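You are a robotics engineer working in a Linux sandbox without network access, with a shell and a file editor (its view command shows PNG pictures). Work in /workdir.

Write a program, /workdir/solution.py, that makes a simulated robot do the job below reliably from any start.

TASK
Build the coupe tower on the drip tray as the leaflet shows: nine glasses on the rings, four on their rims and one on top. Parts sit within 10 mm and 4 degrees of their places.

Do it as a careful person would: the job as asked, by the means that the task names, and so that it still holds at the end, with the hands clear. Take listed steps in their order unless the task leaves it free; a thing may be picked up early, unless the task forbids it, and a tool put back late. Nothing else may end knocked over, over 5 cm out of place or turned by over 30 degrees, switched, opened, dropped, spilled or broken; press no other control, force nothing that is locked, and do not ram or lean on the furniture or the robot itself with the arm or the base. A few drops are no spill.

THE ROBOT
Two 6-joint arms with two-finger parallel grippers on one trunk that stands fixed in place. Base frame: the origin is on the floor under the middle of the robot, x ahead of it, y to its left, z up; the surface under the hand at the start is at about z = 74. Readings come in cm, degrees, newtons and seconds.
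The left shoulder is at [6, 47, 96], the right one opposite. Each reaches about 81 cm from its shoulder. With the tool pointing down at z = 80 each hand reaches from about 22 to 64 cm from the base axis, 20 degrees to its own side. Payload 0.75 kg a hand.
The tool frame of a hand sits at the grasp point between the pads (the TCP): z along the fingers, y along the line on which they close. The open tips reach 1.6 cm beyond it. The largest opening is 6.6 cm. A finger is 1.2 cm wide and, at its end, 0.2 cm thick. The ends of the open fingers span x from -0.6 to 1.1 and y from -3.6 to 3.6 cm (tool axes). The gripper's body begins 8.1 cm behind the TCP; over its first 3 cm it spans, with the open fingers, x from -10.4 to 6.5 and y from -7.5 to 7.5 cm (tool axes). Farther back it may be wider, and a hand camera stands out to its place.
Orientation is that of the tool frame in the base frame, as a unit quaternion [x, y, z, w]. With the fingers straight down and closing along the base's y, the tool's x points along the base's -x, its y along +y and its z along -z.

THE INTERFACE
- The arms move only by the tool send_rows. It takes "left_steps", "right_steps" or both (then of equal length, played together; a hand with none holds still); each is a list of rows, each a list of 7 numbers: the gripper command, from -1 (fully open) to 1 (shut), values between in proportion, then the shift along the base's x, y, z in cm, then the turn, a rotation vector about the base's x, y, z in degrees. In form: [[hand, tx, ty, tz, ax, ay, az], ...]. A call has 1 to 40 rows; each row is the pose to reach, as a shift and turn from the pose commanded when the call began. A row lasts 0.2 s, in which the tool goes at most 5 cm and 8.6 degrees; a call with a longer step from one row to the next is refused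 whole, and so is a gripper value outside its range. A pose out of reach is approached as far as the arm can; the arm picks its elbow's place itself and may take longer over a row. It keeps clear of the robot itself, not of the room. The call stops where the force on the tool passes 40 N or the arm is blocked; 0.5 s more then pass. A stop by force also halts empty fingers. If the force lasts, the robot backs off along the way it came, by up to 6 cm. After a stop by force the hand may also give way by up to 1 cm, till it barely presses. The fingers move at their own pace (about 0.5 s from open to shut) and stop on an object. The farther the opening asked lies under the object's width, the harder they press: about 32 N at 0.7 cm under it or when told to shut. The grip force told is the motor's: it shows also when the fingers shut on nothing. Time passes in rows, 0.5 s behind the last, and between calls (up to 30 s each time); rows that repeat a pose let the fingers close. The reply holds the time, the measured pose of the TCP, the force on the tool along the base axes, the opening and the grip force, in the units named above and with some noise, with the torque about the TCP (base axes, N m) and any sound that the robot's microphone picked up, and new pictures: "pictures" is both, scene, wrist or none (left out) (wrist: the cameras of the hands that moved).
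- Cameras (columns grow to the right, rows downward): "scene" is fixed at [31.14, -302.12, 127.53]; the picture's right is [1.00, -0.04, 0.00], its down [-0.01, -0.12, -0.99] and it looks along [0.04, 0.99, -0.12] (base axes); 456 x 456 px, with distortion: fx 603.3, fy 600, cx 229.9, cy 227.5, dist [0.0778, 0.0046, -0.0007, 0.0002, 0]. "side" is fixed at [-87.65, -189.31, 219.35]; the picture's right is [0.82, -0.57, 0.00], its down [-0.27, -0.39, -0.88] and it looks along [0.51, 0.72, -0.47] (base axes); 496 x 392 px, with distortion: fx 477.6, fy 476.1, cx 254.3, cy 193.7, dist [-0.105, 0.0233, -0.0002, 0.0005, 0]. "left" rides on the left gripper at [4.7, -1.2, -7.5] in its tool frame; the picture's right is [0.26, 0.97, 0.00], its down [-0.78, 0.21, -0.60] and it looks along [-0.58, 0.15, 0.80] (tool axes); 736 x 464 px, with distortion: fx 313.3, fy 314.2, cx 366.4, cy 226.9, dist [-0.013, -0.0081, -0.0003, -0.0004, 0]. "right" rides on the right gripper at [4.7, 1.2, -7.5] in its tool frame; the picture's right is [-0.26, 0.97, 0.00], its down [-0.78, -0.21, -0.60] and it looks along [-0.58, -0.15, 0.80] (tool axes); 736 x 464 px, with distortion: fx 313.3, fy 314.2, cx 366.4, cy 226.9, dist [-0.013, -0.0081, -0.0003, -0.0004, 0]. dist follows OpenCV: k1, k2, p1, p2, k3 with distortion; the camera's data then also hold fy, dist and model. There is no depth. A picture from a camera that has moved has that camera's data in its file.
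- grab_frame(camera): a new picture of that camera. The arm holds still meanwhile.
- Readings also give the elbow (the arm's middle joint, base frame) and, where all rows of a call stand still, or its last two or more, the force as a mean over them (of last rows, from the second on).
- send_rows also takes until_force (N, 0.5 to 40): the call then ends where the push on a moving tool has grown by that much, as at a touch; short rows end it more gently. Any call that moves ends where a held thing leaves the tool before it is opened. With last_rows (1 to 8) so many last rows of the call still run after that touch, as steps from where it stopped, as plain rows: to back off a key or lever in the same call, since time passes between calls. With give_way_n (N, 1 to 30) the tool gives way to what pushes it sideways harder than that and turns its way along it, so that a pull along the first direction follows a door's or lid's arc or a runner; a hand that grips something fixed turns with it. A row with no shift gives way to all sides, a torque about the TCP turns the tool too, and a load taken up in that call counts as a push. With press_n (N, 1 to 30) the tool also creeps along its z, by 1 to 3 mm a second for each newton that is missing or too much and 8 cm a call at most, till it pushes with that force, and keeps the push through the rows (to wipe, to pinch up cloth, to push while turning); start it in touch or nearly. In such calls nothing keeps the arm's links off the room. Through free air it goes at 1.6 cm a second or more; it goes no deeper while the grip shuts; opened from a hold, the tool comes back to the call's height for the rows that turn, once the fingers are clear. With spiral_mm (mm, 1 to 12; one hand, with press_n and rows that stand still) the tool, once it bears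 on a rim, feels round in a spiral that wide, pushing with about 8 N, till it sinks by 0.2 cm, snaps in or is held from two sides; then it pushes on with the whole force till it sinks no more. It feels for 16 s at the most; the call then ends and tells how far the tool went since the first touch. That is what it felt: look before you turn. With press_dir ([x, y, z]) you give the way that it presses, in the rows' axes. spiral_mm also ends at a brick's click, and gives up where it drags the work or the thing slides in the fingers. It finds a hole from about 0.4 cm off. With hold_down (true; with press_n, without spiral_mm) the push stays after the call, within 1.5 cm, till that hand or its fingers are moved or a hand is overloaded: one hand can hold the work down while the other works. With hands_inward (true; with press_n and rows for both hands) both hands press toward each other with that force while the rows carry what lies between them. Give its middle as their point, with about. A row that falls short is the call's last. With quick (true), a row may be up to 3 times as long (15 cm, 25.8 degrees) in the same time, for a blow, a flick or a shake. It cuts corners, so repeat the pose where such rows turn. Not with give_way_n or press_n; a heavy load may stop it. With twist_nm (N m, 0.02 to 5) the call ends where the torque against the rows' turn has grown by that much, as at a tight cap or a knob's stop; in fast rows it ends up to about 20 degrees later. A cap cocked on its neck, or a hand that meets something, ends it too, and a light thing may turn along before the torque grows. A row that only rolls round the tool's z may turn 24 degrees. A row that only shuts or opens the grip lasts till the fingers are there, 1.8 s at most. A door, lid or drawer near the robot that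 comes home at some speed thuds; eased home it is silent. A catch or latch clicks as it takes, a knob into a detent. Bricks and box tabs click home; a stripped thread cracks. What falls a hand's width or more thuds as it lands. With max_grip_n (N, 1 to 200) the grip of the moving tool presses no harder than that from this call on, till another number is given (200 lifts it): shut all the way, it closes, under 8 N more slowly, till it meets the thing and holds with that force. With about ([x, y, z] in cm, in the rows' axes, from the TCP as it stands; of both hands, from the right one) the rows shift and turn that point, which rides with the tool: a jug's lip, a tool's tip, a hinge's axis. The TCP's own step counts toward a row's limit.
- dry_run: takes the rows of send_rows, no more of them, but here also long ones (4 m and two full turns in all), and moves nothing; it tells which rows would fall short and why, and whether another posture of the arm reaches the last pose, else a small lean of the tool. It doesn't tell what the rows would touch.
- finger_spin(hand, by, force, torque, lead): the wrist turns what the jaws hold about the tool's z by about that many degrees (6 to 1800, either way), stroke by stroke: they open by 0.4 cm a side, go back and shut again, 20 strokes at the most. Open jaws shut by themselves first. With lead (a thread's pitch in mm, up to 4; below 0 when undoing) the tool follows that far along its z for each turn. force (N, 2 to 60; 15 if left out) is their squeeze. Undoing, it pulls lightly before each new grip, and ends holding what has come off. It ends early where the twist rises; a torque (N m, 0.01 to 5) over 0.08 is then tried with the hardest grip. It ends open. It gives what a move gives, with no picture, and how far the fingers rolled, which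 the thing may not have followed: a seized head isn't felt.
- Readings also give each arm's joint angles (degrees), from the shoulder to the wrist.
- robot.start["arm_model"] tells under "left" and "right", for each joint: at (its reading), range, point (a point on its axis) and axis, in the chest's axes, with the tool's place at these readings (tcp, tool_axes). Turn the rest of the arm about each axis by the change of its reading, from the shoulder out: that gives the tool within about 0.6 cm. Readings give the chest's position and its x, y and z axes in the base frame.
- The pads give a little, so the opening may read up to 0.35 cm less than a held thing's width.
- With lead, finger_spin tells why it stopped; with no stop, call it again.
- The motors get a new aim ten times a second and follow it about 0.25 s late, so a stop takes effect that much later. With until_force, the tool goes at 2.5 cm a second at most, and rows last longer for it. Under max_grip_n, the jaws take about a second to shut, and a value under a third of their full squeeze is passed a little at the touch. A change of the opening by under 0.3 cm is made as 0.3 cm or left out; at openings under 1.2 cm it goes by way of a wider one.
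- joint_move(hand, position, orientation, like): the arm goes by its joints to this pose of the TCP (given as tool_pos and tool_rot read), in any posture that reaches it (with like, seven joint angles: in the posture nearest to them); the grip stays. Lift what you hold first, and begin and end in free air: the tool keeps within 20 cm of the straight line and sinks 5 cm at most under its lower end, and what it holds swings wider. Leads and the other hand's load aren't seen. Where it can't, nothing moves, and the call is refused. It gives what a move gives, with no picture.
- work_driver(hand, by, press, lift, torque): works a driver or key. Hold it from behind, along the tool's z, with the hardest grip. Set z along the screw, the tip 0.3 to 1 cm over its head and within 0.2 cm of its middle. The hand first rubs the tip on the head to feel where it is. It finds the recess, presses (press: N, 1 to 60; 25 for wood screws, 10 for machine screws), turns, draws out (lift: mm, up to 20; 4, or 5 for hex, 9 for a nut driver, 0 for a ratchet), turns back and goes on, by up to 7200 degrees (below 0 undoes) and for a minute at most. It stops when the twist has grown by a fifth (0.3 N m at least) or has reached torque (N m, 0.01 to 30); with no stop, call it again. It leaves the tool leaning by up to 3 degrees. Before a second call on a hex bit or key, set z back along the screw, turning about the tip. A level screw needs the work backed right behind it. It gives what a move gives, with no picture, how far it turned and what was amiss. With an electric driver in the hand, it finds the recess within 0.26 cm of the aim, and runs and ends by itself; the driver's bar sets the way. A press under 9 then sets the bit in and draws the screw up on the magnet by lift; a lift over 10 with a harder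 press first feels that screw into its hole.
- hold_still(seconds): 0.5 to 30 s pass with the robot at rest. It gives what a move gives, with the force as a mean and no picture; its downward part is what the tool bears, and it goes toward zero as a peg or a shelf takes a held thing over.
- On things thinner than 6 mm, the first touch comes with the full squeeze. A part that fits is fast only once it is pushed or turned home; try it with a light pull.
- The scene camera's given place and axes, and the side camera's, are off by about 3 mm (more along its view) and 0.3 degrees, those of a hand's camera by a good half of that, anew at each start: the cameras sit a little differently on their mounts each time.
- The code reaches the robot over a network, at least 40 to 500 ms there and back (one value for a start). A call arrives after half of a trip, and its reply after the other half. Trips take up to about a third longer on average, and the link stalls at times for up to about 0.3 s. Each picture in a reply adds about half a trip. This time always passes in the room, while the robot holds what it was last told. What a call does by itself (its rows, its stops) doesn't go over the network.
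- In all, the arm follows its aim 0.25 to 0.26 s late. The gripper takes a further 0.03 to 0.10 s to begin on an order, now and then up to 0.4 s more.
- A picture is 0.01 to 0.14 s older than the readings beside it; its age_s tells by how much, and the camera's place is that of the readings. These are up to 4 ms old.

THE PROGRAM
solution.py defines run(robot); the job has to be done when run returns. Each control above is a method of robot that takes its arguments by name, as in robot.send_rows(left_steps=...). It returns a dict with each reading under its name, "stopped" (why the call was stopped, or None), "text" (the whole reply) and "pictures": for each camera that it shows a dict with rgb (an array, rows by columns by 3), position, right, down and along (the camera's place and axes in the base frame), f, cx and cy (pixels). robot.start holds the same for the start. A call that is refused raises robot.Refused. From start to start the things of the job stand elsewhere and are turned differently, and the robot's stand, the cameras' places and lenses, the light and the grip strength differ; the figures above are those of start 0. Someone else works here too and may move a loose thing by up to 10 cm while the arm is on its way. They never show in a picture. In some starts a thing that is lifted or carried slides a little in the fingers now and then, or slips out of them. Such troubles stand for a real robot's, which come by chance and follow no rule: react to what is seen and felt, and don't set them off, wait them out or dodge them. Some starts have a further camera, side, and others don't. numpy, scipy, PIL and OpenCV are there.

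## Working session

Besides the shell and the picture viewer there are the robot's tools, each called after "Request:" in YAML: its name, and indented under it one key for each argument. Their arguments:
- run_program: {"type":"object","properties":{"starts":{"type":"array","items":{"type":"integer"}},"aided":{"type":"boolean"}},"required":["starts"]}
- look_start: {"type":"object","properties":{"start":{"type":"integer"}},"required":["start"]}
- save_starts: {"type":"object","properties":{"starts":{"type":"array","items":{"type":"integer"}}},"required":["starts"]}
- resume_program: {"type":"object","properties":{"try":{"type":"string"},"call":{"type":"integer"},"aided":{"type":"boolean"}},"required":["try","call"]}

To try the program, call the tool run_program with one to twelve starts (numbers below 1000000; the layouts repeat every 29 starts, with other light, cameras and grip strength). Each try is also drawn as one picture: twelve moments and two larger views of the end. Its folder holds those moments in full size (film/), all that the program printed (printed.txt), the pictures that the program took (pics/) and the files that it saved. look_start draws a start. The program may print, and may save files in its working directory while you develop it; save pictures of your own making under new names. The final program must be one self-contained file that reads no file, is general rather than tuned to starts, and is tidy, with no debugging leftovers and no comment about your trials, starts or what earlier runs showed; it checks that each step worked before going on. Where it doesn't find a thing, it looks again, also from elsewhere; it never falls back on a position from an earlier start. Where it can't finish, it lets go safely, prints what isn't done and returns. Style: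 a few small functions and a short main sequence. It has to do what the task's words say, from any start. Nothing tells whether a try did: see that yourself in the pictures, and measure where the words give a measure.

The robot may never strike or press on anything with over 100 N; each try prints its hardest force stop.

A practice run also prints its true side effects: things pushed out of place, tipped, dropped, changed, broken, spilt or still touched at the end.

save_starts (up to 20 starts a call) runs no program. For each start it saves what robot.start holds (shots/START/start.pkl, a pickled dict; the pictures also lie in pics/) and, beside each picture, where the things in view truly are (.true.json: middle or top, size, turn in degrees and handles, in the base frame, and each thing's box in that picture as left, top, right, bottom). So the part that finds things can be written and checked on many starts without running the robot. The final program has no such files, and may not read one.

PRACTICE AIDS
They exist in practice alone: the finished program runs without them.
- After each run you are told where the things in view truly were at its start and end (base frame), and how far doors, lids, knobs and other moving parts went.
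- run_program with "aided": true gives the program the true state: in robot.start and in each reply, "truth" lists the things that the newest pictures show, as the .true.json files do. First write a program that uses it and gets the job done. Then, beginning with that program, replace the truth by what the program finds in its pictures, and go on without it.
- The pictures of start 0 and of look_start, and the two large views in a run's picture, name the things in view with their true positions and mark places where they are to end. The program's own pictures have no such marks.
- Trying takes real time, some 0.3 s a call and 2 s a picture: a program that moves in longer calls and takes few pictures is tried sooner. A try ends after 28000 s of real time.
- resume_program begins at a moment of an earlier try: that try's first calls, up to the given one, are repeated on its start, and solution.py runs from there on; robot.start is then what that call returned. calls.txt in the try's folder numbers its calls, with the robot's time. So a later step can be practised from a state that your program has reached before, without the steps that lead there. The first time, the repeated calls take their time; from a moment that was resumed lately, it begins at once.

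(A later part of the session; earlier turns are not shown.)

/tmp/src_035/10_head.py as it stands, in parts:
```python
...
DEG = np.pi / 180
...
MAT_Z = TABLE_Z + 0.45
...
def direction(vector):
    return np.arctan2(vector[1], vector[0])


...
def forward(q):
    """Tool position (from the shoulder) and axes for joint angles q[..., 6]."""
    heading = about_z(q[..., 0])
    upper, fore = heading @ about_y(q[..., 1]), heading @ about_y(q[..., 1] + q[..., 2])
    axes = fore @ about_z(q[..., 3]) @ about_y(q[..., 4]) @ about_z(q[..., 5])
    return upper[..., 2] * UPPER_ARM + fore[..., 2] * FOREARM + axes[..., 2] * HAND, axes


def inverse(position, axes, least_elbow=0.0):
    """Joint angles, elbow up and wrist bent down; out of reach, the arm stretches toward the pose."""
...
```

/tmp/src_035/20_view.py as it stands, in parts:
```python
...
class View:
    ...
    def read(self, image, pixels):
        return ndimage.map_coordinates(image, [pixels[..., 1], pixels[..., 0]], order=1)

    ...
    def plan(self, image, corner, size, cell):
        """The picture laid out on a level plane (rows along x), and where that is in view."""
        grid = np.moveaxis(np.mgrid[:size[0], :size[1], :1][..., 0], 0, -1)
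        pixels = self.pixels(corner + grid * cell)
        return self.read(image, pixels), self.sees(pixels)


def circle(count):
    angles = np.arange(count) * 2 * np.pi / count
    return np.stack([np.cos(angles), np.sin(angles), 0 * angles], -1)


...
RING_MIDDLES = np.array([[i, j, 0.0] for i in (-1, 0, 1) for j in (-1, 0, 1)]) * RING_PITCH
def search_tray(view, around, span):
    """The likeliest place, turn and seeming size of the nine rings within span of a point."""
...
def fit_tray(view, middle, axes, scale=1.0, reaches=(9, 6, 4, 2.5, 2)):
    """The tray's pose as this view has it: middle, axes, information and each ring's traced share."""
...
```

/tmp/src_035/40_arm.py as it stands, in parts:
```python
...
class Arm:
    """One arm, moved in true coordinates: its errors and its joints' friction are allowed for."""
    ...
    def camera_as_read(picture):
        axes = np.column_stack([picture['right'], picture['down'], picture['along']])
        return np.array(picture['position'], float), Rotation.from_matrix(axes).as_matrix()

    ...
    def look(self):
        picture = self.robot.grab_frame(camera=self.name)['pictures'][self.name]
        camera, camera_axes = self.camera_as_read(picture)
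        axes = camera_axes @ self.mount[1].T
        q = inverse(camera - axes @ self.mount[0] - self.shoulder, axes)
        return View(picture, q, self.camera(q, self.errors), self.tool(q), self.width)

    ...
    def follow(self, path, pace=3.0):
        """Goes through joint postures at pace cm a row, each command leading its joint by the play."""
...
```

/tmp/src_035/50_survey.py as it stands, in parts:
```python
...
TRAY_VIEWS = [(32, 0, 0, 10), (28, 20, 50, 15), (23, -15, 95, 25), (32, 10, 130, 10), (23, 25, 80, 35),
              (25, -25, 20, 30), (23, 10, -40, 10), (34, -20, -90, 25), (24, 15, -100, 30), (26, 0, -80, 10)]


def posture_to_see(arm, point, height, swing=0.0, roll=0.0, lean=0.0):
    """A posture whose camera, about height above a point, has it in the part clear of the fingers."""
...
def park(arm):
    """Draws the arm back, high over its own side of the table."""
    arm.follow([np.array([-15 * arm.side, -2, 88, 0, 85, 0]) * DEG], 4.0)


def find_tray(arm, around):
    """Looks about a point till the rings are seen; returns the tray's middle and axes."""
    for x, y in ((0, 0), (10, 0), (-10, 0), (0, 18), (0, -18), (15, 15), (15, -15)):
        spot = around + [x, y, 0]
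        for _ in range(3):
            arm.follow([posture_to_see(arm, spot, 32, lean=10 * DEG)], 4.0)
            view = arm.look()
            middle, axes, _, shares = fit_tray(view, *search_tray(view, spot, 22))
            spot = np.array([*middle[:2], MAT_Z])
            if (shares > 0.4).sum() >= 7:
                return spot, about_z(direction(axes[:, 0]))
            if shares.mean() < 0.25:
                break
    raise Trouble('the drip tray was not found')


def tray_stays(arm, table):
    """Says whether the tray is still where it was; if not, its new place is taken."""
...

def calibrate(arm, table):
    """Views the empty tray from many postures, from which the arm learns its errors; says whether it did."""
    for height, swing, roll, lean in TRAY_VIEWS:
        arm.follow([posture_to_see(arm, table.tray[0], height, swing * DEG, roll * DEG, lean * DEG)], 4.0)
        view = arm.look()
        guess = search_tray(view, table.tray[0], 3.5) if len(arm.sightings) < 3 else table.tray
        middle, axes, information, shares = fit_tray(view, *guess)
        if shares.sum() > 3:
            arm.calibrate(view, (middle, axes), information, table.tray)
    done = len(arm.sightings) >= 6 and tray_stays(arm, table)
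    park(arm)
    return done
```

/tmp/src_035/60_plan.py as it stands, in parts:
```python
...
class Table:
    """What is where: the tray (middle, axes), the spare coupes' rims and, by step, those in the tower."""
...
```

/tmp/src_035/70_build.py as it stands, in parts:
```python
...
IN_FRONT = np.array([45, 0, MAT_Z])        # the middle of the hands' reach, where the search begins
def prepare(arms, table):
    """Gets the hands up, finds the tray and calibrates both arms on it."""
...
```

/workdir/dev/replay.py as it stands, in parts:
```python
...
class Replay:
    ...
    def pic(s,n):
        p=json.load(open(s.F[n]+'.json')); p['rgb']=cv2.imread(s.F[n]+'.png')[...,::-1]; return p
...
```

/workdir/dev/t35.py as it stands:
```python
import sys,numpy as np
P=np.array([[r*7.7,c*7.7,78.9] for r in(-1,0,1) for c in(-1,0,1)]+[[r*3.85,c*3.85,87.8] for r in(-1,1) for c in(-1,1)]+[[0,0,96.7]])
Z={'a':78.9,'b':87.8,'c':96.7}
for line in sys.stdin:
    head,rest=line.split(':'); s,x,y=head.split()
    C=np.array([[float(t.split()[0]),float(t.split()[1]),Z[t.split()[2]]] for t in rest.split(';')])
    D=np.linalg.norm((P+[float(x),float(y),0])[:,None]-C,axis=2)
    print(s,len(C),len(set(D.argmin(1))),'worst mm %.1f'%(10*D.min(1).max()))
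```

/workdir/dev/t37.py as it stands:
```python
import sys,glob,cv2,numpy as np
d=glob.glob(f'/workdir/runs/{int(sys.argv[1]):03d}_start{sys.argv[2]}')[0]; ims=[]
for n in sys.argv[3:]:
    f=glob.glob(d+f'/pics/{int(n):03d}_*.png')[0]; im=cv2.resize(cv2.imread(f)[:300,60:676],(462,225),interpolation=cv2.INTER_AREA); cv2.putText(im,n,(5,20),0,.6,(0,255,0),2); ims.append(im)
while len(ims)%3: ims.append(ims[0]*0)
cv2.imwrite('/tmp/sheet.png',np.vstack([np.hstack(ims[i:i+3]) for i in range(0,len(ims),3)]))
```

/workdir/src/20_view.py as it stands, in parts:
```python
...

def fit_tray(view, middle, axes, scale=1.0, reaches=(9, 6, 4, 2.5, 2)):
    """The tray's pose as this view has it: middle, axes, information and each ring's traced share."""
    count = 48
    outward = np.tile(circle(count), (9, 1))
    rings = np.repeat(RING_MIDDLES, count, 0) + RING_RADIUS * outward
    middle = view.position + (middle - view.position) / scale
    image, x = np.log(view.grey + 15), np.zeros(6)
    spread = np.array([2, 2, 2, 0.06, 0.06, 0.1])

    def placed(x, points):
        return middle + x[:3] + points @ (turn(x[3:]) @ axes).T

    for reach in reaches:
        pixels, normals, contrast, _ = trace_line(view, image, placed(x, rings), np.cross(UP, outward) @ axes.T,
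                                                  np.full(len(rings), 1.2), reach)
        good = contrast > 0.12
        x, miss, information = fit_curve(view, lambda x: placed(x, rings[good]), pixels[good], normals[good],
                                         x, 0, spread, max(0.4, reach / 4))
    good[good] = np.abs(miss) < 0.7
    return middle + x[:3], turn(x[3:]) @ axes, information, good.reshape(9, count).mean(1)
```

Request:
run_program:
  starts: [1043,1044,1045,1046,1047,1066]

```text
start 1043: the program ran to its end; ended at 804 s after 531 calls; force stops 0; side effects: none; picture: runs/035_start1043/film.png
truly, at the start (base frame, cm): coupe middle [29.6, 22.7, 78.4], turned 98.0 degrees; coupe middle [40.7, 20.8, 78.4], turned 99.0 degrees; coupe middle [50.9, 20.9, 78.4], turned 78.0 degrees; coupe middle [34.4, 35.5, 78.4], turned -55.0 degrees; coupe middle [49.3, 32.0, 78.4], turned 85.0 degrees; coupe middle [60.8, 39.6, 78.4], turned -80.0 degrees; coupe middle [48.7, 42.2, 78.4], turned -162.0 degrees; coupe middle [27.9, -16.6, 78.4], turned 86.0 degrees; coupe middle [38.2, -17.5, 78.4], turned -5.0 degrees; coupe middle [51.2, -16.9, 78.4], turned 94.0 degrees; coupe middle [34.6, -27.1, 78.4], turned 87.0 degrees; coupe middle [45.0, -27.6, 78.4], turned 95.0 degrees; coupe middle [68.2, -27.7, 78.4], turned -12.0 degrees; coupe middle [36.1, -41.4, 78.4], turned 113.0 degrees; drip tray middle [43.5, 2.0, 74.8], turned -90.0 degrees
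truly, at the end (base frame, cm): coupe middle [43.6, 9.8, 78.9], turned 86.0 degrees; coupe middle [51.5, 1.7, 78.9], turned 28.0 degrees; coupe middle [51.5, 9.9, 78.9], turned 40.0 degrees; coupe middle [47.3, 5.8, 87.8], turned -125.0 degrees; coupe middle [35.6, 9.7, 78.9], turned 47.0 degrees; coupe middle [39.6, 6.0, 87.8], turned -16.0 degrees; coupe middle [43.4, 1.8, 96.7], turned 106.0 degrees; coupe middle [51.3, -6.0, 78.9], turned 138.0 degrees; coupe middle [43.5, -6.1, 78.9], turned 7.0 degrees; coupe middle [43.9, 1.8, 78.9], turned 152.0 degrees; coupe middle [35.6, -6.0, 78.9], turned 109.0 degrees; coupe middle [47.2, -2.3, 87.8], turned 177.0 degrees; coupe middle [35.5, 2.0, 78.9], turned -65.0 degrees; coupe middle [39.7, -1.6, 87.8], turned -176.0 degrees; absinthe glass middle [31.7, -52.5, 79.0], turned 90.0 degrees; absinthe glass middle [41.2, -52.5, 79.0], turned 90.0 degrees
The tower stands.

start 1044: the program ran to its end; ended at 242 s after 160 calls; force stops 0; side effects: none; picture: runs/035_start1044/film.png
truly, at the start (base frame, cm): coupe middle [35.5, 26.5, 78.4], turned 90.0 degrees; coupe middle [45.0, 25.4, 78.4], turned 84.0 degrees; coupe middle [55.6, 26.4, 78.4], turned 80.0 degrees; coupe middle [40.9, 36.3, 78.4], turned 82.0 degrees; coupe middle [45.1, 47.1, 78.4], turned 94.0 degrees; coupe middle [74.5, 38.7, 78.4], turned 0.0 degrees; coupe middle [63.7, 41.9, 78.4], turned 64.0 degrees; coupe middle [35.8, -11.9, 78.4], turned 97.0 degrees; coupe middle [69.2, -19.8, 78.4], turned -7.0 degrees; coupe middle [57.2, -11.7, 78.4], turned 81.0 degrees; coupe middle [34.6, -23.8, 78.4], turned 72.0 degrees; coupe middle [58.8, -21.8, 78.4], turned 101.0 degrees; coupe middle [62.8, -34.2,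 78.4], turned 46.0 degrees; coupe middle [48.6, -23.6, 78.4], turned 93.0 degrees; absinthe glass middle [35.5, -57.0, 79.0], turned 90.0 degrees; absinthe glass middle [45.0, -57.0, 79.0], turned 90.0 degrees
truly, at the end (base frame, cm): coupe middle [35.5, 26.5, 78.4], turned 90.0 degrees; coupe middle [45.0, 25.4, 78.4], turned 84.0 degrees; coupe middle [55.6, 26.4, 78.4], turned 80.0 degrees; coupe middle [40.9, 36.3, 78.4], turned 82.0 degrees; coupe middle [45.1, 47.1, 78.4], turned 94.0 degrees; coupe middle [74.5, 38.7, 78.4], turned 0.0 degrees; coupe middle [63.7, 41.9, 78.4], turned 64.0 degrees; coupe middle [35.8, -11.9, 78.4], turned 97.0 degrees; coupe middle [69.2, -19.8, 78.4], turned -7.0 degrees; coupe middle [57.2, -11.7, 78.4], turned 81.0 degrees; coupe middle [34.6, -23.8, 78.4], turned 72.0 degrees; coupe middle [58.8, -21.8, 78.4], turned 101.0 degrees; coupe middle [62.8, -34.2, 78.4], turned 46.0 degrees; coupe middle [48.6, -23.6, 78.4], turned 93.0 degrees; absinthe glass middle [36.7, -47.5, 79.0], turned 90.0 degrees; absinthe glass middle [46.2, -47.5, 79.0], turned 90.0 degrees
Not done: the arms could not be calibrated on the rings. 0 of 14 coupes are in the tower.

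start 1045: the program ran to its end; ended at 881 s after 572 calls; force stops 0; side effects: none; picture: runs/035_start1045/film.png
truly, at the start (base frame, cm): coupe middle [29.9, 20.2, 78.4], turned 92.0 degrees; coupe middle [39.9, 20.8, 78.4], turned 92.0 degrees; coupe middle [51.4, 20.8, 78.4], turned 93.0 degrees; coupe middle [32.8, 34.5, 78.4], turned 86.0 degrees; coupe middle [47.5, 30.9, 78.4], turned 92.0 degrees; coupe middle [62.9, 27.2, 78.4], turned 20.0 degrees; coupe middle [49.9, 42.8, 78.4], turned 76.0 degrees; coupe middle [27.8, -16.7, 78.4], turned 89.0 degrees; coupe middle [37.3, -17.2, 78.4], turned 83.0 degrees; coupe middle [49.5, -17.7, 78.4], turned 90.0 degrees; coupe middle [29.1, -28.3, 78.4], turned 98.0 degrees; coupe middle [49.2, -28.3, 78.4], turned 94.0 degrees; coupe middle [38.7, -28.4, 78.4], turned -1.0 degrees; coupe middle [37.5, -38.8, 78.4], turned -104.0 degrees; drip tray middle [43.5, 2.0, 74.8], turned -90.0 degrees; tower leaflet middle [68.3, -9.1, 87.3], turned -91.0 degrees
truly, at the end (base frame, cm): coupe middle [51.4, 9.7, 78.9], turned 60.0 degrees; coupe middle [43.6, 9.9, 78.9], turned 64.0 degrees; coupe middle [35.6, 9.9, 78.9], turned 63.0 degrees; coupe middle [39.5, 5.9, 87.8], turned 35.0 degrees; coupe middle [47.5, 6.1, 87.8], turned 12.0 degrees; coupe middle [51.6, 1.7, 78.9], turned 33.0 degrees; coupe middle [43.6, 1.7, 96.7], turned -47.0 degrees; coupe middle [51.3, -6.0, 78.9], turned 138.0 degrees; coupe middle [43.5, -5.8, 78.9], turned 70.0 degrees; coupe middle [43.6, 2.0, 78.9], turned 148.0 degrees; coupe middle [47.7, -2.1, 87.8], turned 155.0 degrees; coupe middle [35.6, 2.1, 78.9], turned 141.0 degrees; coupe middle [35.5, -5.9, 78.9], turned 19.0 degrees;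 coupe middle [39.6, -1.9, 87.8], turned -44.0 degrees; absinthe glass middle [41.2, -52.5, 79.0], turned 90.0 degrees; absinthe glass middle [31.7, -52.5, 79.0], turned 90.0 degrees
Trying again: a coupe is not where it was.
The tower stands.

start 1046: the program ran to its end; ended at 751 s after 531 calls; force stops 0; side effects: none; picture: runs/035_start1046/film.png
truly, at the start (base frame, cm): coupe middle [24.4, 15.6, 78.4], turned 97.0 degrees; coupe middle [36.5, 16.3, 78.4], turned 85.0 degrees; coupe middle [46.4, 15.5, 78.4], turned 90.0 degrees; coupe middle [31.5, 26.3, 78.4], turned 79.0 degrees; coupe middle [41.3, 25.7, 78.4], turned 90.0 degrees; coupe middle [52.8, 34.7, 78.4], turned 92.0 degrees; coupe middle [39.3, 36.5, 78.4], turned 10.0 degrees; coupe middle [27.4, -23.8, 78.4], turned 85.0 degrees; coupe middle [40.3, -46.6, 78.4], turned -111.0 degrees; coupe middle [43.6, -21.3, 78.4], turned 93.0 degrees; coupe middle [28.2, -33.3, 78.4], turned -179.0 degrees; coupe middle [37.8, -34.0, 78.4], turned 94.0 degrees; coupe middle [69.0, -28.8, 78.4], turned -19.0 degrees; coupe middle [26.1, -48.1, 78.4], turned 17.0 degrees; drip tray middle [38.5, -3.0, 74.8], turned -90.0 degrees; tower leaflet middle [67.2, 3.5, 87.3], turned -76.0 degrees
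truly, at the end (base frame, cm): coupe middle [38.4, -3.1, 78.9], turned 10.0 degrees; coupe middle [38.6, 4.8, 78.9], turned 73.0 degrees; coupe middle [46.4, 5.1, 78.9], turned 51.0 degrees; coupe middle [30.6, 4.6, 78.9], turned 68.0 degrees; coupe middle [30.6, -3.2, 78.9], turned 49.0 degrees; coupe middle [42.5, 0.8, 87.8], turned 88.0 degrees; coupe middle [34.6, 0.9, 87.8], turned -42.0 degrees; coupe middle [38.5, -10.8, 78.9], turned 111.0 degrees; coupe middle [34.5, -7.1, 87.8], turned -49.0 degrees; coupe middle [46.4, -11.0, 78.9], turned 119.0 degrees; coupe middle [30.6, -10.9, 78.9], turned -148.0 degrees; coupe middle [42.3, -7.2, 87.8], turned 147.0 degrees; coupe middle [46.6, -3.0, 78.9], turned -62.0 degrees; coupe middle [38.5, -3.0, 96.7], turned 137.0 degrees; absinthe glass middle [36.2, -57.5, 79.0], turned 90.0 degrees; absinthe glass middle [26.7, -57.5, 79.0], turned 90.0 degrees
The tower stands.

start 1047: the program ran to its end; ended at 735 s after 537 calls; force stops 0; side effects: none; picture: runs/035_start1047/film.png
truly, at the start (base frame, cm): coupe middle [24.6, 19.8, 78.4], turned 74.0 degrees; coupe middle [35.8, 20.5, 78.4], turned 69.0 degrees; coupe middle [47.8, 17.0, 78.4], turned 89.0 degrees; coupe middle [46.0, 38.8, 78.4], turned 3.0 degrees; coupe middle [48.1, 26.9, 78.4], turned 80.0 degrees; coupe middle [60.4, 31.6, 78.4], turned 78.0 degrees; coupe middle [32.3, 34.0, 78.4], turned 117.0 degrees; coupe middle [25.2, -21.8, 78.4], turned 72.0 degrees; coupe middle [35.3, -22.5, 78.4], turned 92.0 degrees; coupe middle [46.1, -26.1, 78.4], turned -70.0 degrees; coupe middle [30.7, -31.7, 78.4], turned 90.0 degrees; coupe middle [40.9, -41.8, 78.4], turned 6.0 degrees; coupe middle [65.3, -34.5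, 78.4], turned 116.0 degrees; coupe middle [29.7, -45.1, 78.4], turned 45.0 degrees; drip tray middle [38.5, -3.0, 74.8], turned -90.0 degrees; tower leaflet middle [65.8, -2.6, 87.3], turned -97.0 degrees
truly, at the end (base frame, cm): coupe middle [38.4, -3.0, 78.9], turned -15.0 degrees; coupe middle [38.4, 4.9, 78.9], turned 52.0 degrees; coupe middle [46.4, 5.0, 78.9], turned 63.0 degrees; coupe middle [34.8, 1.1, 87.8], turned -38.0 degrees; coupe middle [30.6, 5.0, 78.9], turned 65.0 degrees; coupe middle [30.7, -3.1, 78.9], turned 124.0 degrees; coupe middle [42.5, 0.7, 87.8], turned 41.0 degrees; coupe middle [46.4, -3.1, 78.9], turned 141.0 degrees; coupe middle [46.4, -11.1, 78.9], turned 109.0 degrees; coupe middle [38.6, -10.8, 78.9], turned -48.0 degrees; coupe middle [30.6, -10.9, 78.9], turned 106.0 degrees; coupe middle [34.8, -7.0, 87.8], turned 45.0 degrees; coupe middle [42.8, -6.9, 87.8], turned 18.0 degrees; coupe middle [38.5, -3.2, 96.7], turned 147.0 degrees; absinthe glass middle [36.2, -57.5, 79.0], turned 90.0 degrees; absinthe glass middle [26.7, -57.5, 79.0], turned 90.0 degrees
The tower stands.

start 1066: the program ran to its end; ended at 888 s after 576 calls; force stops 0; side effects: none; picture: runs/035_start1066/film.png
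truly, at the start (base frame, cm): coupe middle [38.4, 20.0, 78.4], turned 87.0 degrees; coupe middle [53.1, 20.4, 78.4], turned 79.0 degrees; coupe middle [68.6, 38.8, 78.4], turned 149.0 degrees; coupe middle [42.9, 31.3, 78.4], turned 90.0 degrees; coupe middle [54.9, 30.8, 78.4], turned 76.0 degrees; coupe middle [71.5, 18.4, 78.4], turned 4.0 degrees; coupe middle [42.5, 42.8, 78.4], turned -123.0 degrees; coupe middle [38.4, -16.7, 78.4], turned 84.0 degrees; coupe middle [51.1, -16.8, 78.4], turned 79.0 degrees; coupe middle [53.1, -43.4, 78.4], turned -163.0 degrees; coupe middle [44.4, -28.0, 78.4], turned 66.0 degrees; coupe middle [68.2, -38.8, 78.4], turned -82.0 degrees; coupe middle [41.3, -41.9, 78.4], turned 83.0 degrees; coupe middle [55.7, -29.0, 78.4], turned 89.0 degrees; drip tray middle [53.5, 2.0, 74.8], turned -90.0 degrees; tower leaflet middle [79.6, -9.3, 87.3], turned -96.0 degrees
truly, at the end (base frame, cm): coupe middle [53.5, 9.8, 78.9], turned 60.0 degrees; coupe middle [45.6, 9.6, 78.9], turned 52.0 degrees; coupe middle [61.3, 9.9, 78.9], turned 129.0 degrees; coupe middle [49.6, 5.9, 87.8], turned 18.0 degrees; coupe middle [57.4, 5.8, 87.8], turned -3.0 degrees; coupe middle [61.2, 1.7, 78.9], turned -11.0 degrees; coupe middle [53.4, 1.9, 96.7], turned 161.0 degrees; coupe middle [53.5, 2.1, 78.9], turned 130.0 degrees; coupe middle [53.7, -5.9, 78.9], turned 111.0 degrees; coupe middle [49.7, -1.8, 87.8], turned -43.0 degrees; coupe middle [45.5, 2.1, 78.9], turned 148.0 degrees; coupe middle [61.3, -5.9, 78.9], turned -49.0 degrees; coupe middle [57.3, -1.9, 87.8], turned -103.0 degrees; coupe middle [45.6, -5.9, 78.9], turned 137.0 degrees; absinthe glass middle [41.7, -52.5, 79.0], turned 90.0 degrees; absinthe glass middle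 [51.2, -52.5, 79.0], turned 90.0 degrees
Trying again: a coupe is not where it was.
The tower stands.
```

```bash
cd /workdir; python3 dev/t35.py <<'E' | tee -a dev/final_scores.txt
1043 43.5 2: 43.6 9.8 a;51.5 1.7 a;51.5 9.9 a;47.3 5.8 b;35.6 9.7 a;39.6 6.0 b;43.4 1.8 c;51.3 -6.0 a;43.5 -6.1 a;43.9 1.8 a;35.6 -6.0 a;47.2 -2.3 b;35.5 2.0 a;39.7 -1.6 b
1045 43.5 2: 51.4 9.7 a;43.6 9.9 a;35.6 9.9 a;39.5 5.9 b;47.5 6.1 b;51.6 1.7 a;43.6 1.7 c;51.3 -6.0 a;43.5 -5.8 a;43.6 2.0 a;47.7 -2.1 b;35.6 2.1 a;35.5 -5.9 a;39.6 -1.9 b
1046 38.5 -3: 38.4 -3.1 a;38.6 4.8 a;46.4 5.1 a;30.6 4.6 a;30.6 -3.2 a;42.5 0.8 b;34.6 0.9 b;38.5 -10.8 a;34.5 -7.1 b;46.4 -11.0 a;30.6 -10.9 a;42.3 -7.2 b;46.6 -3.0 a;38.5 -3.0 c
1047 38.5 -3: 38.4 -3.0 a;38.4 4.9 a;46.4 5.0 a;34.8 1.1 b;30.6 5.0 a;30.7 -3.1 a;42.5 0.7 b;46.4 -3.1 a;46.4 -11.1 a;38.6 -10.8 a;30.6 -10.9 a;34.8 -7.0 b;42.8 -6.9 b;38.5 -3.2 c
1066 53.5 2: 53.5 9.8 a;45.6 9.6 a;61.3 9.9 a;49.6 5.9 b;57.4 5.8 b;61.2 1.7 a;53.4 1.9 c;53.5 2.1 a;53.7 -5.9 a;49.7 -1.8 b;45.5 2.1 a;61.3 -5.9 a;57.3 -1.9 b;45.6 -5.9 a
E
ls runs/035_start1044/pics/*.png | xargs -n1 basename | tr '\n' ' '; cat dev/replay.py | head -60
```

```text
1043 14 14 worst mm 4.7
1045 14 14 worst mm 5.0
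1046 14 14 worst mm 4.5
1047 14 14 worst mm 4.5
1066 14 14 worst mm 3.2
000_left.png 000_right.png 000_scene.png 000_side.png 010_left.png 012_left.png 014_left.png 017_left.png 019_left.png 022_left.png 024_left.png 027_left.png 029_left.png 031_left.png 034_left.png 036_left.png 040_right.png 043_right.png 045_right.png 048_right.png 050_right.png 053_right.png 055_right.png 058_right.png 060_right.png 062_right.png 065_right.png 069_left.png 071_left.png 073_left.png 076_left.png 078_left.png 081_left.png 083_left.png 086_left.png 088_left.png 090_left.png 093_left.png 095_left.png 099_right.png 101_right.png 104_right.png 106_right.png 108_right.png 111_right.png 113_right.png 115_right.png 118_right.png 120_right.png 122_right.png 126_left.png 128_left.png 130_left.png 133_left.png 135_left.png 137_left.png 139_left.png 142_left.png 144_left.png 146_left.png 148_left.png 151_left.png 154_right.png 156_right.png 159_right.png 161_right.png 163_right.png 165_right.png 168_right.png 170_right.png 172_right.png 174_right.png 176_right.png # rebuilds calibrated Views from the pictures of an unaided run
from lib import *
import json,os
class Replay:
    Refused=Exception
    def __init__(s,run,start):
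        s.d=runs(run,str(start))[0]; s.start=pickle.load(open(f'/workdir/shots/{start%29}/start.pkl','rb'))
        s.F={int(os.path.basename(f).split('_')[0]):f[:-5] for f in glob.glob(s.d+'/pics/*.json')}; s.F.pop(0,None); s.order=sorted(s.F); s.k=0
    def pic(s,n):
        p=json.load(open(s.F[n]+'.json')); p['rgb']=cv2.imread(s.F[n]+'.png')[...,::-1]; return p
    def grab_frame(s,camera):
        n=s.order[s.k]; s.k+=1; assert s.F[n].endswith(camera),(n,camera); return {'pictures':{camera:s.pic(n)}}
def calibrated(run,start):
    r=Replay(run,start); Arm.follow=lambda *a,**k:None; Arm.resync=lambda s:None
    arms,table=[Arm(r,'left'),Arm(r,'right')],Table(); prepare(arms,table)
    def view(n,width=2.3):
        r.k=r.order.index(n); a=arms[r.F[n].endswith('right')]; a.width=width; v=a.look(); v.rgb=r.pic(n)['rgb']; return v
    return r,arms,table,view
```

```bash
cd /workdir/dev; cat > t51.py <<'E'
# replays the calibration of an unaided run and prints each tray fit
from replay import *
import lib,replay
G=prepare.__globals__
_fit=G['fit_tray']; r=None
def fit(view,*a,**k):
    o=_fit(view,*a,**k); print(r.order[r.k-1],r.F[r.order[r.k-1]].split('_')[-1],'guess',a[0].round(1),round(direction(a[1][:,0])/DEG),a[2:] ,'->',o[0].round(2),(Rotation.from_matrix(o[1]).as_rotvec()/DEG).round(1),'shares',o[3].sum().round(1),(o[3]>0.4).sum()); return o
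G['fit_tray']=fit
r=Replay(int(sys.argv[1]),int(sys.argv[2])); Arm.follow=lambda *a,**k:None; Arm.resync=lambda s:None
arms,table=[Arm(r,'left'),Arm(r,'right')],Table()
try: prepare(arms,table)
except Exception as e: print(repr(e))
E
python3 t51.py 35 1044 | head -50; python3 t37.py 35 1044 40 43 45 48 50 53 55 58 60 62 65 10
```

```text
10 left guess [50.2  5.2 74.4] 0 (1.03,) -> [49.68  5.44 75.26] [-1.2 -2.5  0.4] shares 8.2 9
12 left guess [50.4  5.3 74.4] 0 (1.03,) -> [49.94  5.68 75.21] [-0.9 -2.6  0.4] shares 8.5 9
14 left guess [49.6  5.1 74.4] 0 (1.0,) -> [49.46  5.19 74.55] [-0.1  0.   0.3] shares 7.9 9
17 left guess [49.6  5.5 74.4] 0 (1.0,) -> [49.47  5.4  74.38] [-0.  -0.3  0.5] shares 7.5 8
19 left guess [49.7  5.4 74.4] 0 () -> [49.66  5.51 74.43] [-0.1 -0.1  0.4] shares 8.1 9
22 left guess [49.7  5.4 74.4] 0 () -> [49.65  5.37 74.47] [-0.1  0.1  0.3] shares 8.3 9
24 left guess [49.7  5.4 74.4] 0 () -> [49.66  5.45 74.41] [ 0.1 -0.   0.5] shares 8.4 9
27 left guess [49.7  5.4 74.4] 0 () -> [49.71  5.45 74.44] [0.  0.  0.4] shares 7.2 8
29 left guess [49.7  5.4 74.4] 0 () -> [49.69  5.45 74.46] [-0.  -0.1  0.5] shares 8.6 9
31 left guess [49.7  5.4 74.4] 0 () -> [49.71  5.44 74.44] [ 0.  -0.   0.5] shares 7.4 9
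34 left guess [49.7  5.4 74.4] 0 () -> [49.68  5.44 74.44] [-0.  -0.   0.4] shares 7.8 8
36 left guess [49.7  5.4 74.4] 0 (1.0,) -> [49.67  5.43 74.46] [-0.   0.   0.4] shares 8.6 9
40 right guess [53.2  8.3 74.4] -2 (0.97,) -> [53.5   8.55 73.93] [4.7 6.3 0. ] shares 5.6 6
43 right guess [49.6  5.3 74.4] 0 (1.0,) -> [49.65  5.4  74.39] [0.1 0.  0.5] shares 6.0 6
45 right guess [49.8  5.3 74.4] 0 (1.0,) -> [49.82  5.44 74.49] [-0.1 -0.3  0.5] shares 4.6 5
48 right guess [49.7  5.4 74.4] 0 () -> [49.63  5.36 74.44] [ 0.1 -0.2  0.6] shares 5.5 6
50 right guess [49.7  5.4 74.4] 0 () -> [49.65  5.52 74.44] [ 0.1 -0.   0.5] shares 5.1 6
53 right guess [49.7  5.4 74.4] 0 () -> [49.73  5.42 74.48] [-0.2  0.2  0.2] shares 5.9 6
55 right guess [49.7  5.4 74.4] 0 () -> [49.65  5.41 74.44] [ 0.  -0.1  0.4] shares 4.9 6
58 right guess [49.7  5.4 74.4] 0 () -> [49.73  5.42 74.47] [ 0.  -0.1  0.3] shares 6.0 6
60 right guess [49.7  5.4 74.4] 0 () -> [49.63  5.43 74.53] [ 0.1 -0.1  0.5] shares 5.5 6
62 right guess [49.7  5.4 74.4] 0 () -> [49.7   5.43 74.51] [ 0.  -0.   0.4] shares 5.8 6
65 right guess [42.1  5.4 74.4] 0 (1.0,) -> [41.99  5.36 74.47] [0.  0.1 0.4] shares 7.4 8
69 left guess [50.2  5.2 74.4] 0 (1.03,) -> [49.74  5.41 75.31] [-1.2 -2.5  0.4] shares 8.3 9
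71 left guess [50.2  5.5 74.4] 0 (1.03,) -> [49.92  5.66 75.18] [-0.9 -2.6  0.4] shares 8.4 9
73 left guess [49.6  5.1 74.4] 0 (1.0,) -> [49.53  5.17 74.56] [-0.1 -0.   0.3] shares 7.9 9
76 left guess [49.4  5.5 74.4] 0 (1.0,) -> [49.44  5.37 74.38] [ 0.  -0.2  0.4] shares 7.5 7
78 left guess [49.7  5.4 74.4] 0 () -> [49.73  5.44 74.46] [-0.1 -0.2  0.5] shares 8.1 9
81 left guess [49.7  5.4 74.4] 0 () -> [49.71  5.33 74.48] [-0.   0.1  0.3] shares 8.3 9
83 left guess [49.7  5.4 74.4] 0 () -> [49.73  5.42 74.42] [ 0.1 -0.   0.5] shares 8.4 9
86 left guess [49.7  5.4 74.4] 0 () -> [49.75  5.39 74.44] [0.  0.1 0.5] shares 7.1 8
88 left guess [49.7  5.4 74.4] 0 () -> [49.78  5.41 74.48] [-0.  -0.1  0.5] shares 8.6 9
90 left guess [49.7  5.4 74.4] 0 () -> [49.76  5.42 74.46] [ 0.  -0.   0.5] shares 7.4 9
93 left guess [49.7  5.4 74.4] 0 () -> [49.73  5.39 74.43] [-0.   0.   0.4] shares 7.8 8
95 left guess [49.7  5.4 74.4] 0 (1.0,) -> [49.72  5.4  74.44] [-0.   0.   0.4] shares 8.6 9
99 right guess [53.2  8.5 74.4] -2 (1.0,) -> [53.45  8.64 74.02] [4.8 6.2 0.1] shares 5.5 6
101 right guess [49.6  5.3 74.4] 0 (1.0,) -> [49.73  5.36 74.35] [0.1 0.  0.6] shares 6.0 6
104 right guess [50.   5.5 74.4] 0 (1.0,) -> [49.98  5.46 74.5 ] [-0.1 -0.2  0.5] shares 4.7 5
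106 right guess [49.7  5.4 74.4] 0 () -> [49.7   5.4  74.53] [ 0.2 -0.3  0.6] shares 5.4 6
108 right guess [49.7  5.4 74.4] 0 () -> [49.71  5.46 74.44] [0.1 0.  0.5] shares 5.0 5
111 right guess [49.7  5.4 74.4] 0 () -> [49.83  5.42 74.57] [-0.1  0.1  0.3] shares 6.0 6
113 right guess [49.7  5.4 74.4] 0 () -> [49.64  5.42 74.43] [ 0.1 -0.   0.4] shares 5.2 6
115 right guess [49.7  5.4 74.4] 0 () -> [49.77  5.39 74.5 ] [-0.   0.   0.3] shares 6.0 6
118 right guess [49.7  5.4 74.4] 0 () -> [49.66  5.39 74.51] [ 0.1 -0.1  0.5] shares 5.5 6
120 right guess [49.7  5.4 74.4] 0 () -> [49.77  5.34 74.47] [-0.  -0.   0.3] shares 5.8 6
122 right guess [41.9  5.4 74.4] 0 (1.0,) -> [42.05  5.33 74.44] [0.  0.1 0.4] shares 7.2 8
126 left guess [50.2  5.2 74.4] 0 (1.03,) -> [49.72  5.42 75.28] [-1.2 -2.5  0.5] shares 8.3 9
128 left guess [50.2  5.5 74.4] 0 (1.03,) -> [49.91  5.69 75.18] [-0.9 -2.6  0.4] shares 8.5 9
130 left guess [49.6  5.1 74.4] 0 (1.0,) -> [49.48  5.17 74.55] [-0.1  0.   0.3] shares 7.9 9
133 left guess [49.6  5.5 74.4] 0 (1.0,) -> [49.56  5.4  74.41] [ 0.1 -0.4  0.5] shares 7.5 8
```

View /tmp/sheet.png

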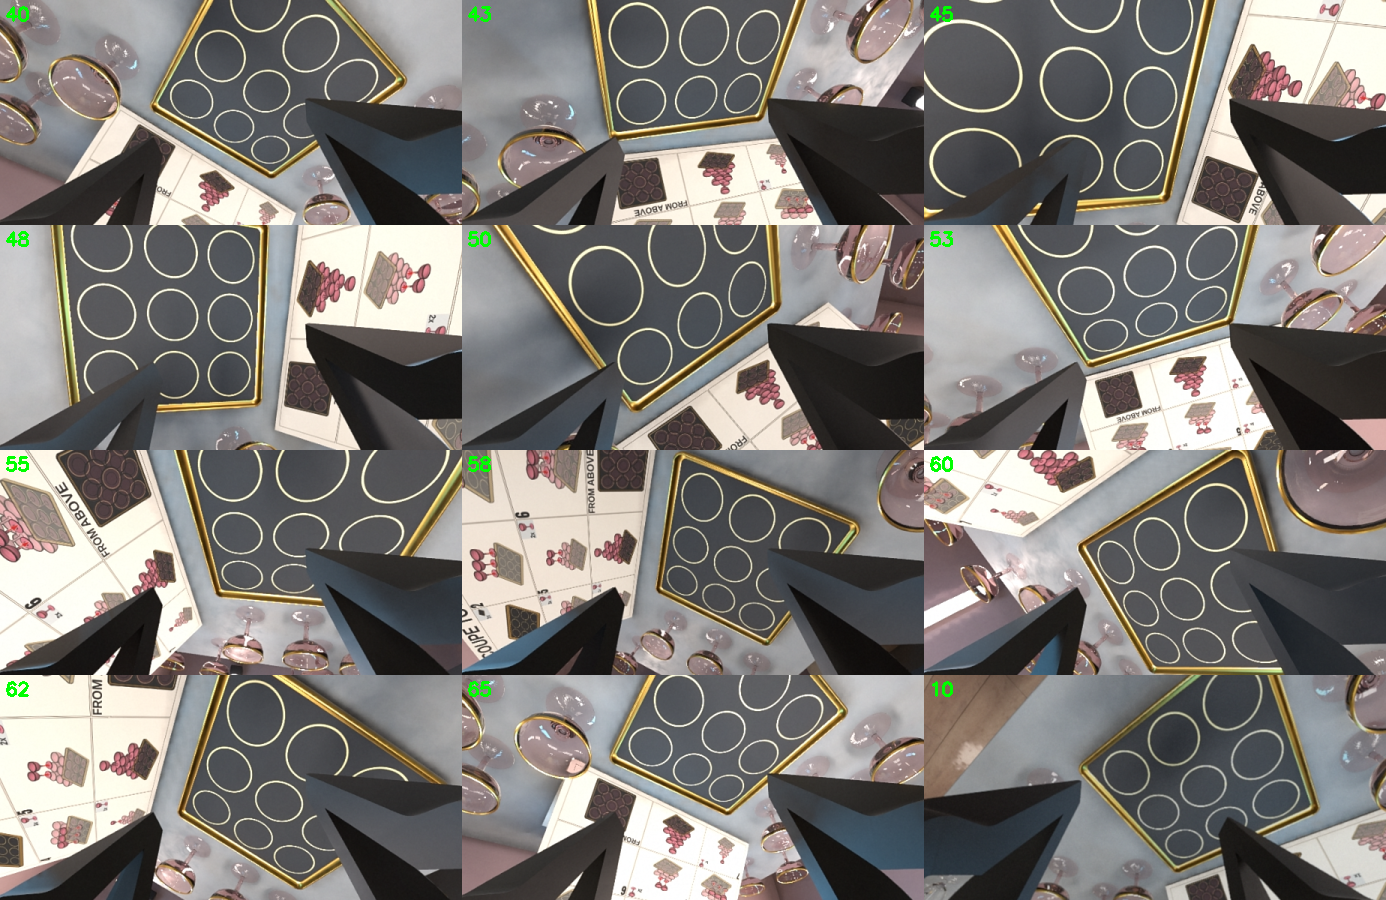

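```bash
cd /workdir; python3 - <<'E'
p='src/50_survey.py'; s=open(p).read()
old=s[s.index('def calibrate(arm, table):'):]
new='''def calibrate(arm, table):
    """Views the empty tray from many postures, from which the arm learns its errors; says whether it did."""
    for height, swing, roll, lean in TRAY_VIEWS:
        arm.follow([posture_to_see(arm, table.tray[0], height, swing * DEG, roll * DEG, lean * DEG)], 4.0)
        view = arm.look()
        span, least_rings = (3.5, 4) if arm.sightings else (15, WHOLE_TRAY)
        guess = search_tray(view, table.tray[0], span) if len(arm.sightings) < 3 else table.tray
        middle, axes, information, shares = fit_tray(view, *guess)
        if (shares > 0.4).sum() >= least_rings:
            arm.calibrate(view, (middle, axes), information, table.tray)
    done = len(arm.sightings) >= 6 and tray_stays(arm, table)
    park(arm)
    return done
'''
s=s.replace(old,new)
s=s.replace("(shares > 0.4).sum() >= 7:","(shares > 0.4).sum() >= WHOLE_TRAY:")
s=s.replace("(24, 15, -100, 30), (26, 0, -80, 10)]\n","(24, 15, -100, 30), (26, 0, -80, 10)]\nWHOLE_TRAY = 7        # so many rings cannot be matched a row or a column off\n")
open(p,'w').write(s)
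E
cd dev; cat > t52.py <<'E'
# replays both arms' calibration from recorded pictures, with extra joint errors of SIGMA degrees on the readings
from replay import *
import re
G=prepare.__globals__; sigma=float(sys.argv[1]); Arm.follow=lambda *a,**k:None; Arm.resync=lambda s:None
_fit=G['fit_tray']; N=[]
def fit(view,*a,**k):
    o=_fit(view,*a,**k); N.append((o[3]>0.4).sum()); return o
G['fit_tray']=fit
for d in sys.argv[2:]:
    run,start=map(int,re.search(r'(\d+)_start(\d+)',d).groups()); r=Replay(run,start); rng=np.random.default_rng(start)
    arms,table=[Arm(r,'left'),Arm(r,'right')],Table(); delta={a.name:rng.normal(size=6)*sigma*DEG*[.3,.3,.5,1,1,1] for a in arms}
    n0=next(i for i,n in enumerate(r.order) if r.F[n].endswith('right')); seq={'left':r.order[n0-12:n0],'right':r.order[n0:n0+11]}
    def grab(camera):
        p=r.pic(seq[camera].pop(0) if len(seq[camera])>1 else seq[camera][0]); a=arms[camera=='right']
        c,ca=a.camera_as_read(p); ax=ca@a.mount[1].T; q=inverse(c-ax@a.mount[0]-a.shoulder,ax)+delta[camera]
        pos,ax=forward(q); ca=ax@a.mount[1]; p.update(position=a.shoulder+pos+ax@a.mount[0],right=ca[:,0],down=ca[:,1],along=ca[:,2]); return {'pictures':{camera:p}}
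    r.grab_frame=grab; N.clear(); out=[]
    try:
        table.tray=find_tray(arms[0],IN_FRONT)
        for a in arms: ok=calibrate(a,table); out.append(f"{ok} {len(a.sightings)} {np.abs(a.errors[:6]).max()/DEG:.0f}deg")
    except Trouble as e: out.append(str(e))
    print(start,out,''.join(map(str,N)),flush=True)
E
python3 t52.py 0 ../runs/035_start1044; ls -d ../runs/03[2-5]_* | xargs -P 2 -n 14 python3 t52.py 0
```

```text
1044 ['True 10 2deg', 'True 7 8deg'] 99989998998944596789978
1036 ['True 10 4deg', 'True 10 3deg'] 79979998998999899999989
1022 ['True 10 2deg', 'True 10 2deg'] 79979998998999899999989
1023 ['True 10 3deg', 'True 10 4deg'] 89979998988999898999789
1037 ['True 10 2deg', 'True 10 3deg'] 89979998998999898999889
1024 ['True 10 3deg', 'True 10 3deg'] 89979998988989898999889
1038 ['True 10 2deg', 'True 10 3deg'] 99979998988999898999889
1039 ['True 10 4deg', 'True 10 4deg'] 79989998988999899999889
1025 ['True 10 3deg', 'True 10 1deg'] 89979999988989898999889
1040 ['True 10 2deg', 'True 10 4deg'] 99979998988999899999989
1026 ['True 10 1deg', 'True 10 3deg'] 89979998998999898999889
1041 ['True 10 3deg', 'True 10 2deg'] 89979998988989899999889
1027 ['True 10 2deg', 'True 10 4deg'] 89979998988999898999889
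1042 ['True 10 3deg', 'True 10 5deg'] 79989999988999898999889
1028 ['True 10 4deg', 'True 10 1deg'] 99979998998999898999889
1043 ['True 10 3deg', 'True 10 5deg'] 89979998988999899999989
1029 ['True 10 2deg', 'True 10 4deg'] 89979998988989899999889
1030 ['True 10 2deg', 'True 10 3deg'] 89979999988999899999889
1044 ['True 10 2deg', 'True 7 8deg'] 99989998998944596789978
1031 ['True 10 3deg', 'True 10 3deg'] 89989999988999899999889
1045 ['True 10 9deg', 'True 10 9deg'] 99889998998999899999989
1032 ['True 10 2deg', 'True 10 1deg'] 79979998988999899999989
1046 ['True 10 4deg', 'True 10 3deg'] 89989999988999898999889
1033 ['True 10 4deg', 'True 10 2deg'] 89989999988999899999989
1047 ['True 10 2deg', 'True 10 2deg'] 89979999988999899999889
1034 ['True 10 1deg', 'True 10 1deg'] 99989997998999898999989
1066 ['True 10 2deg', 'True 10 3deg'] 99989998998999898999789
1035 ['True 10 2deg', 'True 10 2deg'] 79989999988999899999889
```

```bash
cd /workdir/dev; cat > t53.py <<'E'
from replay import *
r=Replay(35,1044); a=Arm(r,'right')
for n in (40,43,45,65):
    r.k=r.order.index(n); v=a.look()
    g=search_tray(v,np.array([49.7,5.4,MAT_Z]),15); o=fit_tray(v,*g)
    print(n,'guess',g[0].round(1),round(direction(g[1][:,0])/DEG),g[2],'->',o[0].round(1),(Rotation.from_matrix(o[1]).as_rotvec()/DEG).round(1),o[3].round(1))
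    for dx,dy in((-7.7,0),):
        for reaches in((9,6,4,2.5,2),(14,9,6,4,2.5,2)):
            o=fit_tray(v,np.array([53.2+dx,8.3+dy,MAT_Z]),np.eye(3),1.0,reaches); print('    ',o[0].round(1),(Rotation.from_matrix(o[1]).as_rotvec()/DEG).round(1),o[3].round(1))
    if n==40:
        plan_,seen=v.plan(v.grey,np.array([25,-15,MAT_Z]),(450,450),0.1); im=np.dstack([plan_]*3).astype(np.uint8).copy()
        for m in RING_MIDDLES: c=(g[0]+g[1]@m*g[2]-[25,-15,0])/0.1; cv2.circle(im,(int(c[1]),int(c[0])),int(31*g[2]),(0,0,255),1)
        cv2.imwrite('/tmp/plan.png',im)
E
python3 t53.py
```

```text
40 guess [53.5  8.4 74.4] -2 1.0 -> [53.5  8.5 73.9] [4.7 6.3 0. ] [1.  1.  0.5 1.  1.  1.  0.  0.  0. ]
     [45.8  8.5 74.8] [4.7 6.4 0. ] [0.5 1.  0.8 1.  1.  0.5 1.  1.  1. ]
     [45.8  8.5 74.8] [4.7 6.4 0. ] [0.5 1.  0.8 1.  1.  0.5 1.  1.  1. ]
43 guess [55.5  1.2 74.4] -5 1.06 -> [55.   0.8 75.1] [ 6.1  4.9 -1.7] [0.1 0.9 1.  0.1 1.  1.  0.  0.  0. ]
     [46.2  8.6 74.9] [-1.  -2.5 -2.3] [0.  0.  0.  0.  0.  0.1 0.1 0.  0.1]
     [46.3  8.6 75. ] [-2.2  4.4 -2.6] [0.  0.  0.  0.  0.  0.  0.  0.  0.1]
45 guess [55.1  7.  74.4] -2 1.0 -> [55.2  7.1 74. ] [ 4.8  5.6 -1.7] [0.5 1.  0.4 1.  1.  0.6 0.  0.  0. ]
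     [45.8  8.2 74.6] [ 2.4  1.5 -0.7] [0.  0.  0.  0.  0.1 0.  0.1 0.  0. ]
     [45.8  8.2 74.8] [-1.5 -4.9 -0.1] [0.1 0.  0.  0.  0.1 0.  0.3 0.1 0. ]
65 guess [54.7  9.6 74.4] -2 1.06 -> [54.1  8.9 75.2] [ 5.5  5.5 -1.1] [0.8 1.  1.  1.  1.  1.  0.  0.  0. ]
     [45.8  8.5 75.1] [2.7 1.9 2.7] [0.  0.  0.1 0.  0.  0.  0.8 0.1 0.1]
     [46.4  9.  76. ] [ 5.5  5.5 -1.1] [0.  0.6 1.  0.8 1.  1.  1.  1.  1. ]
```

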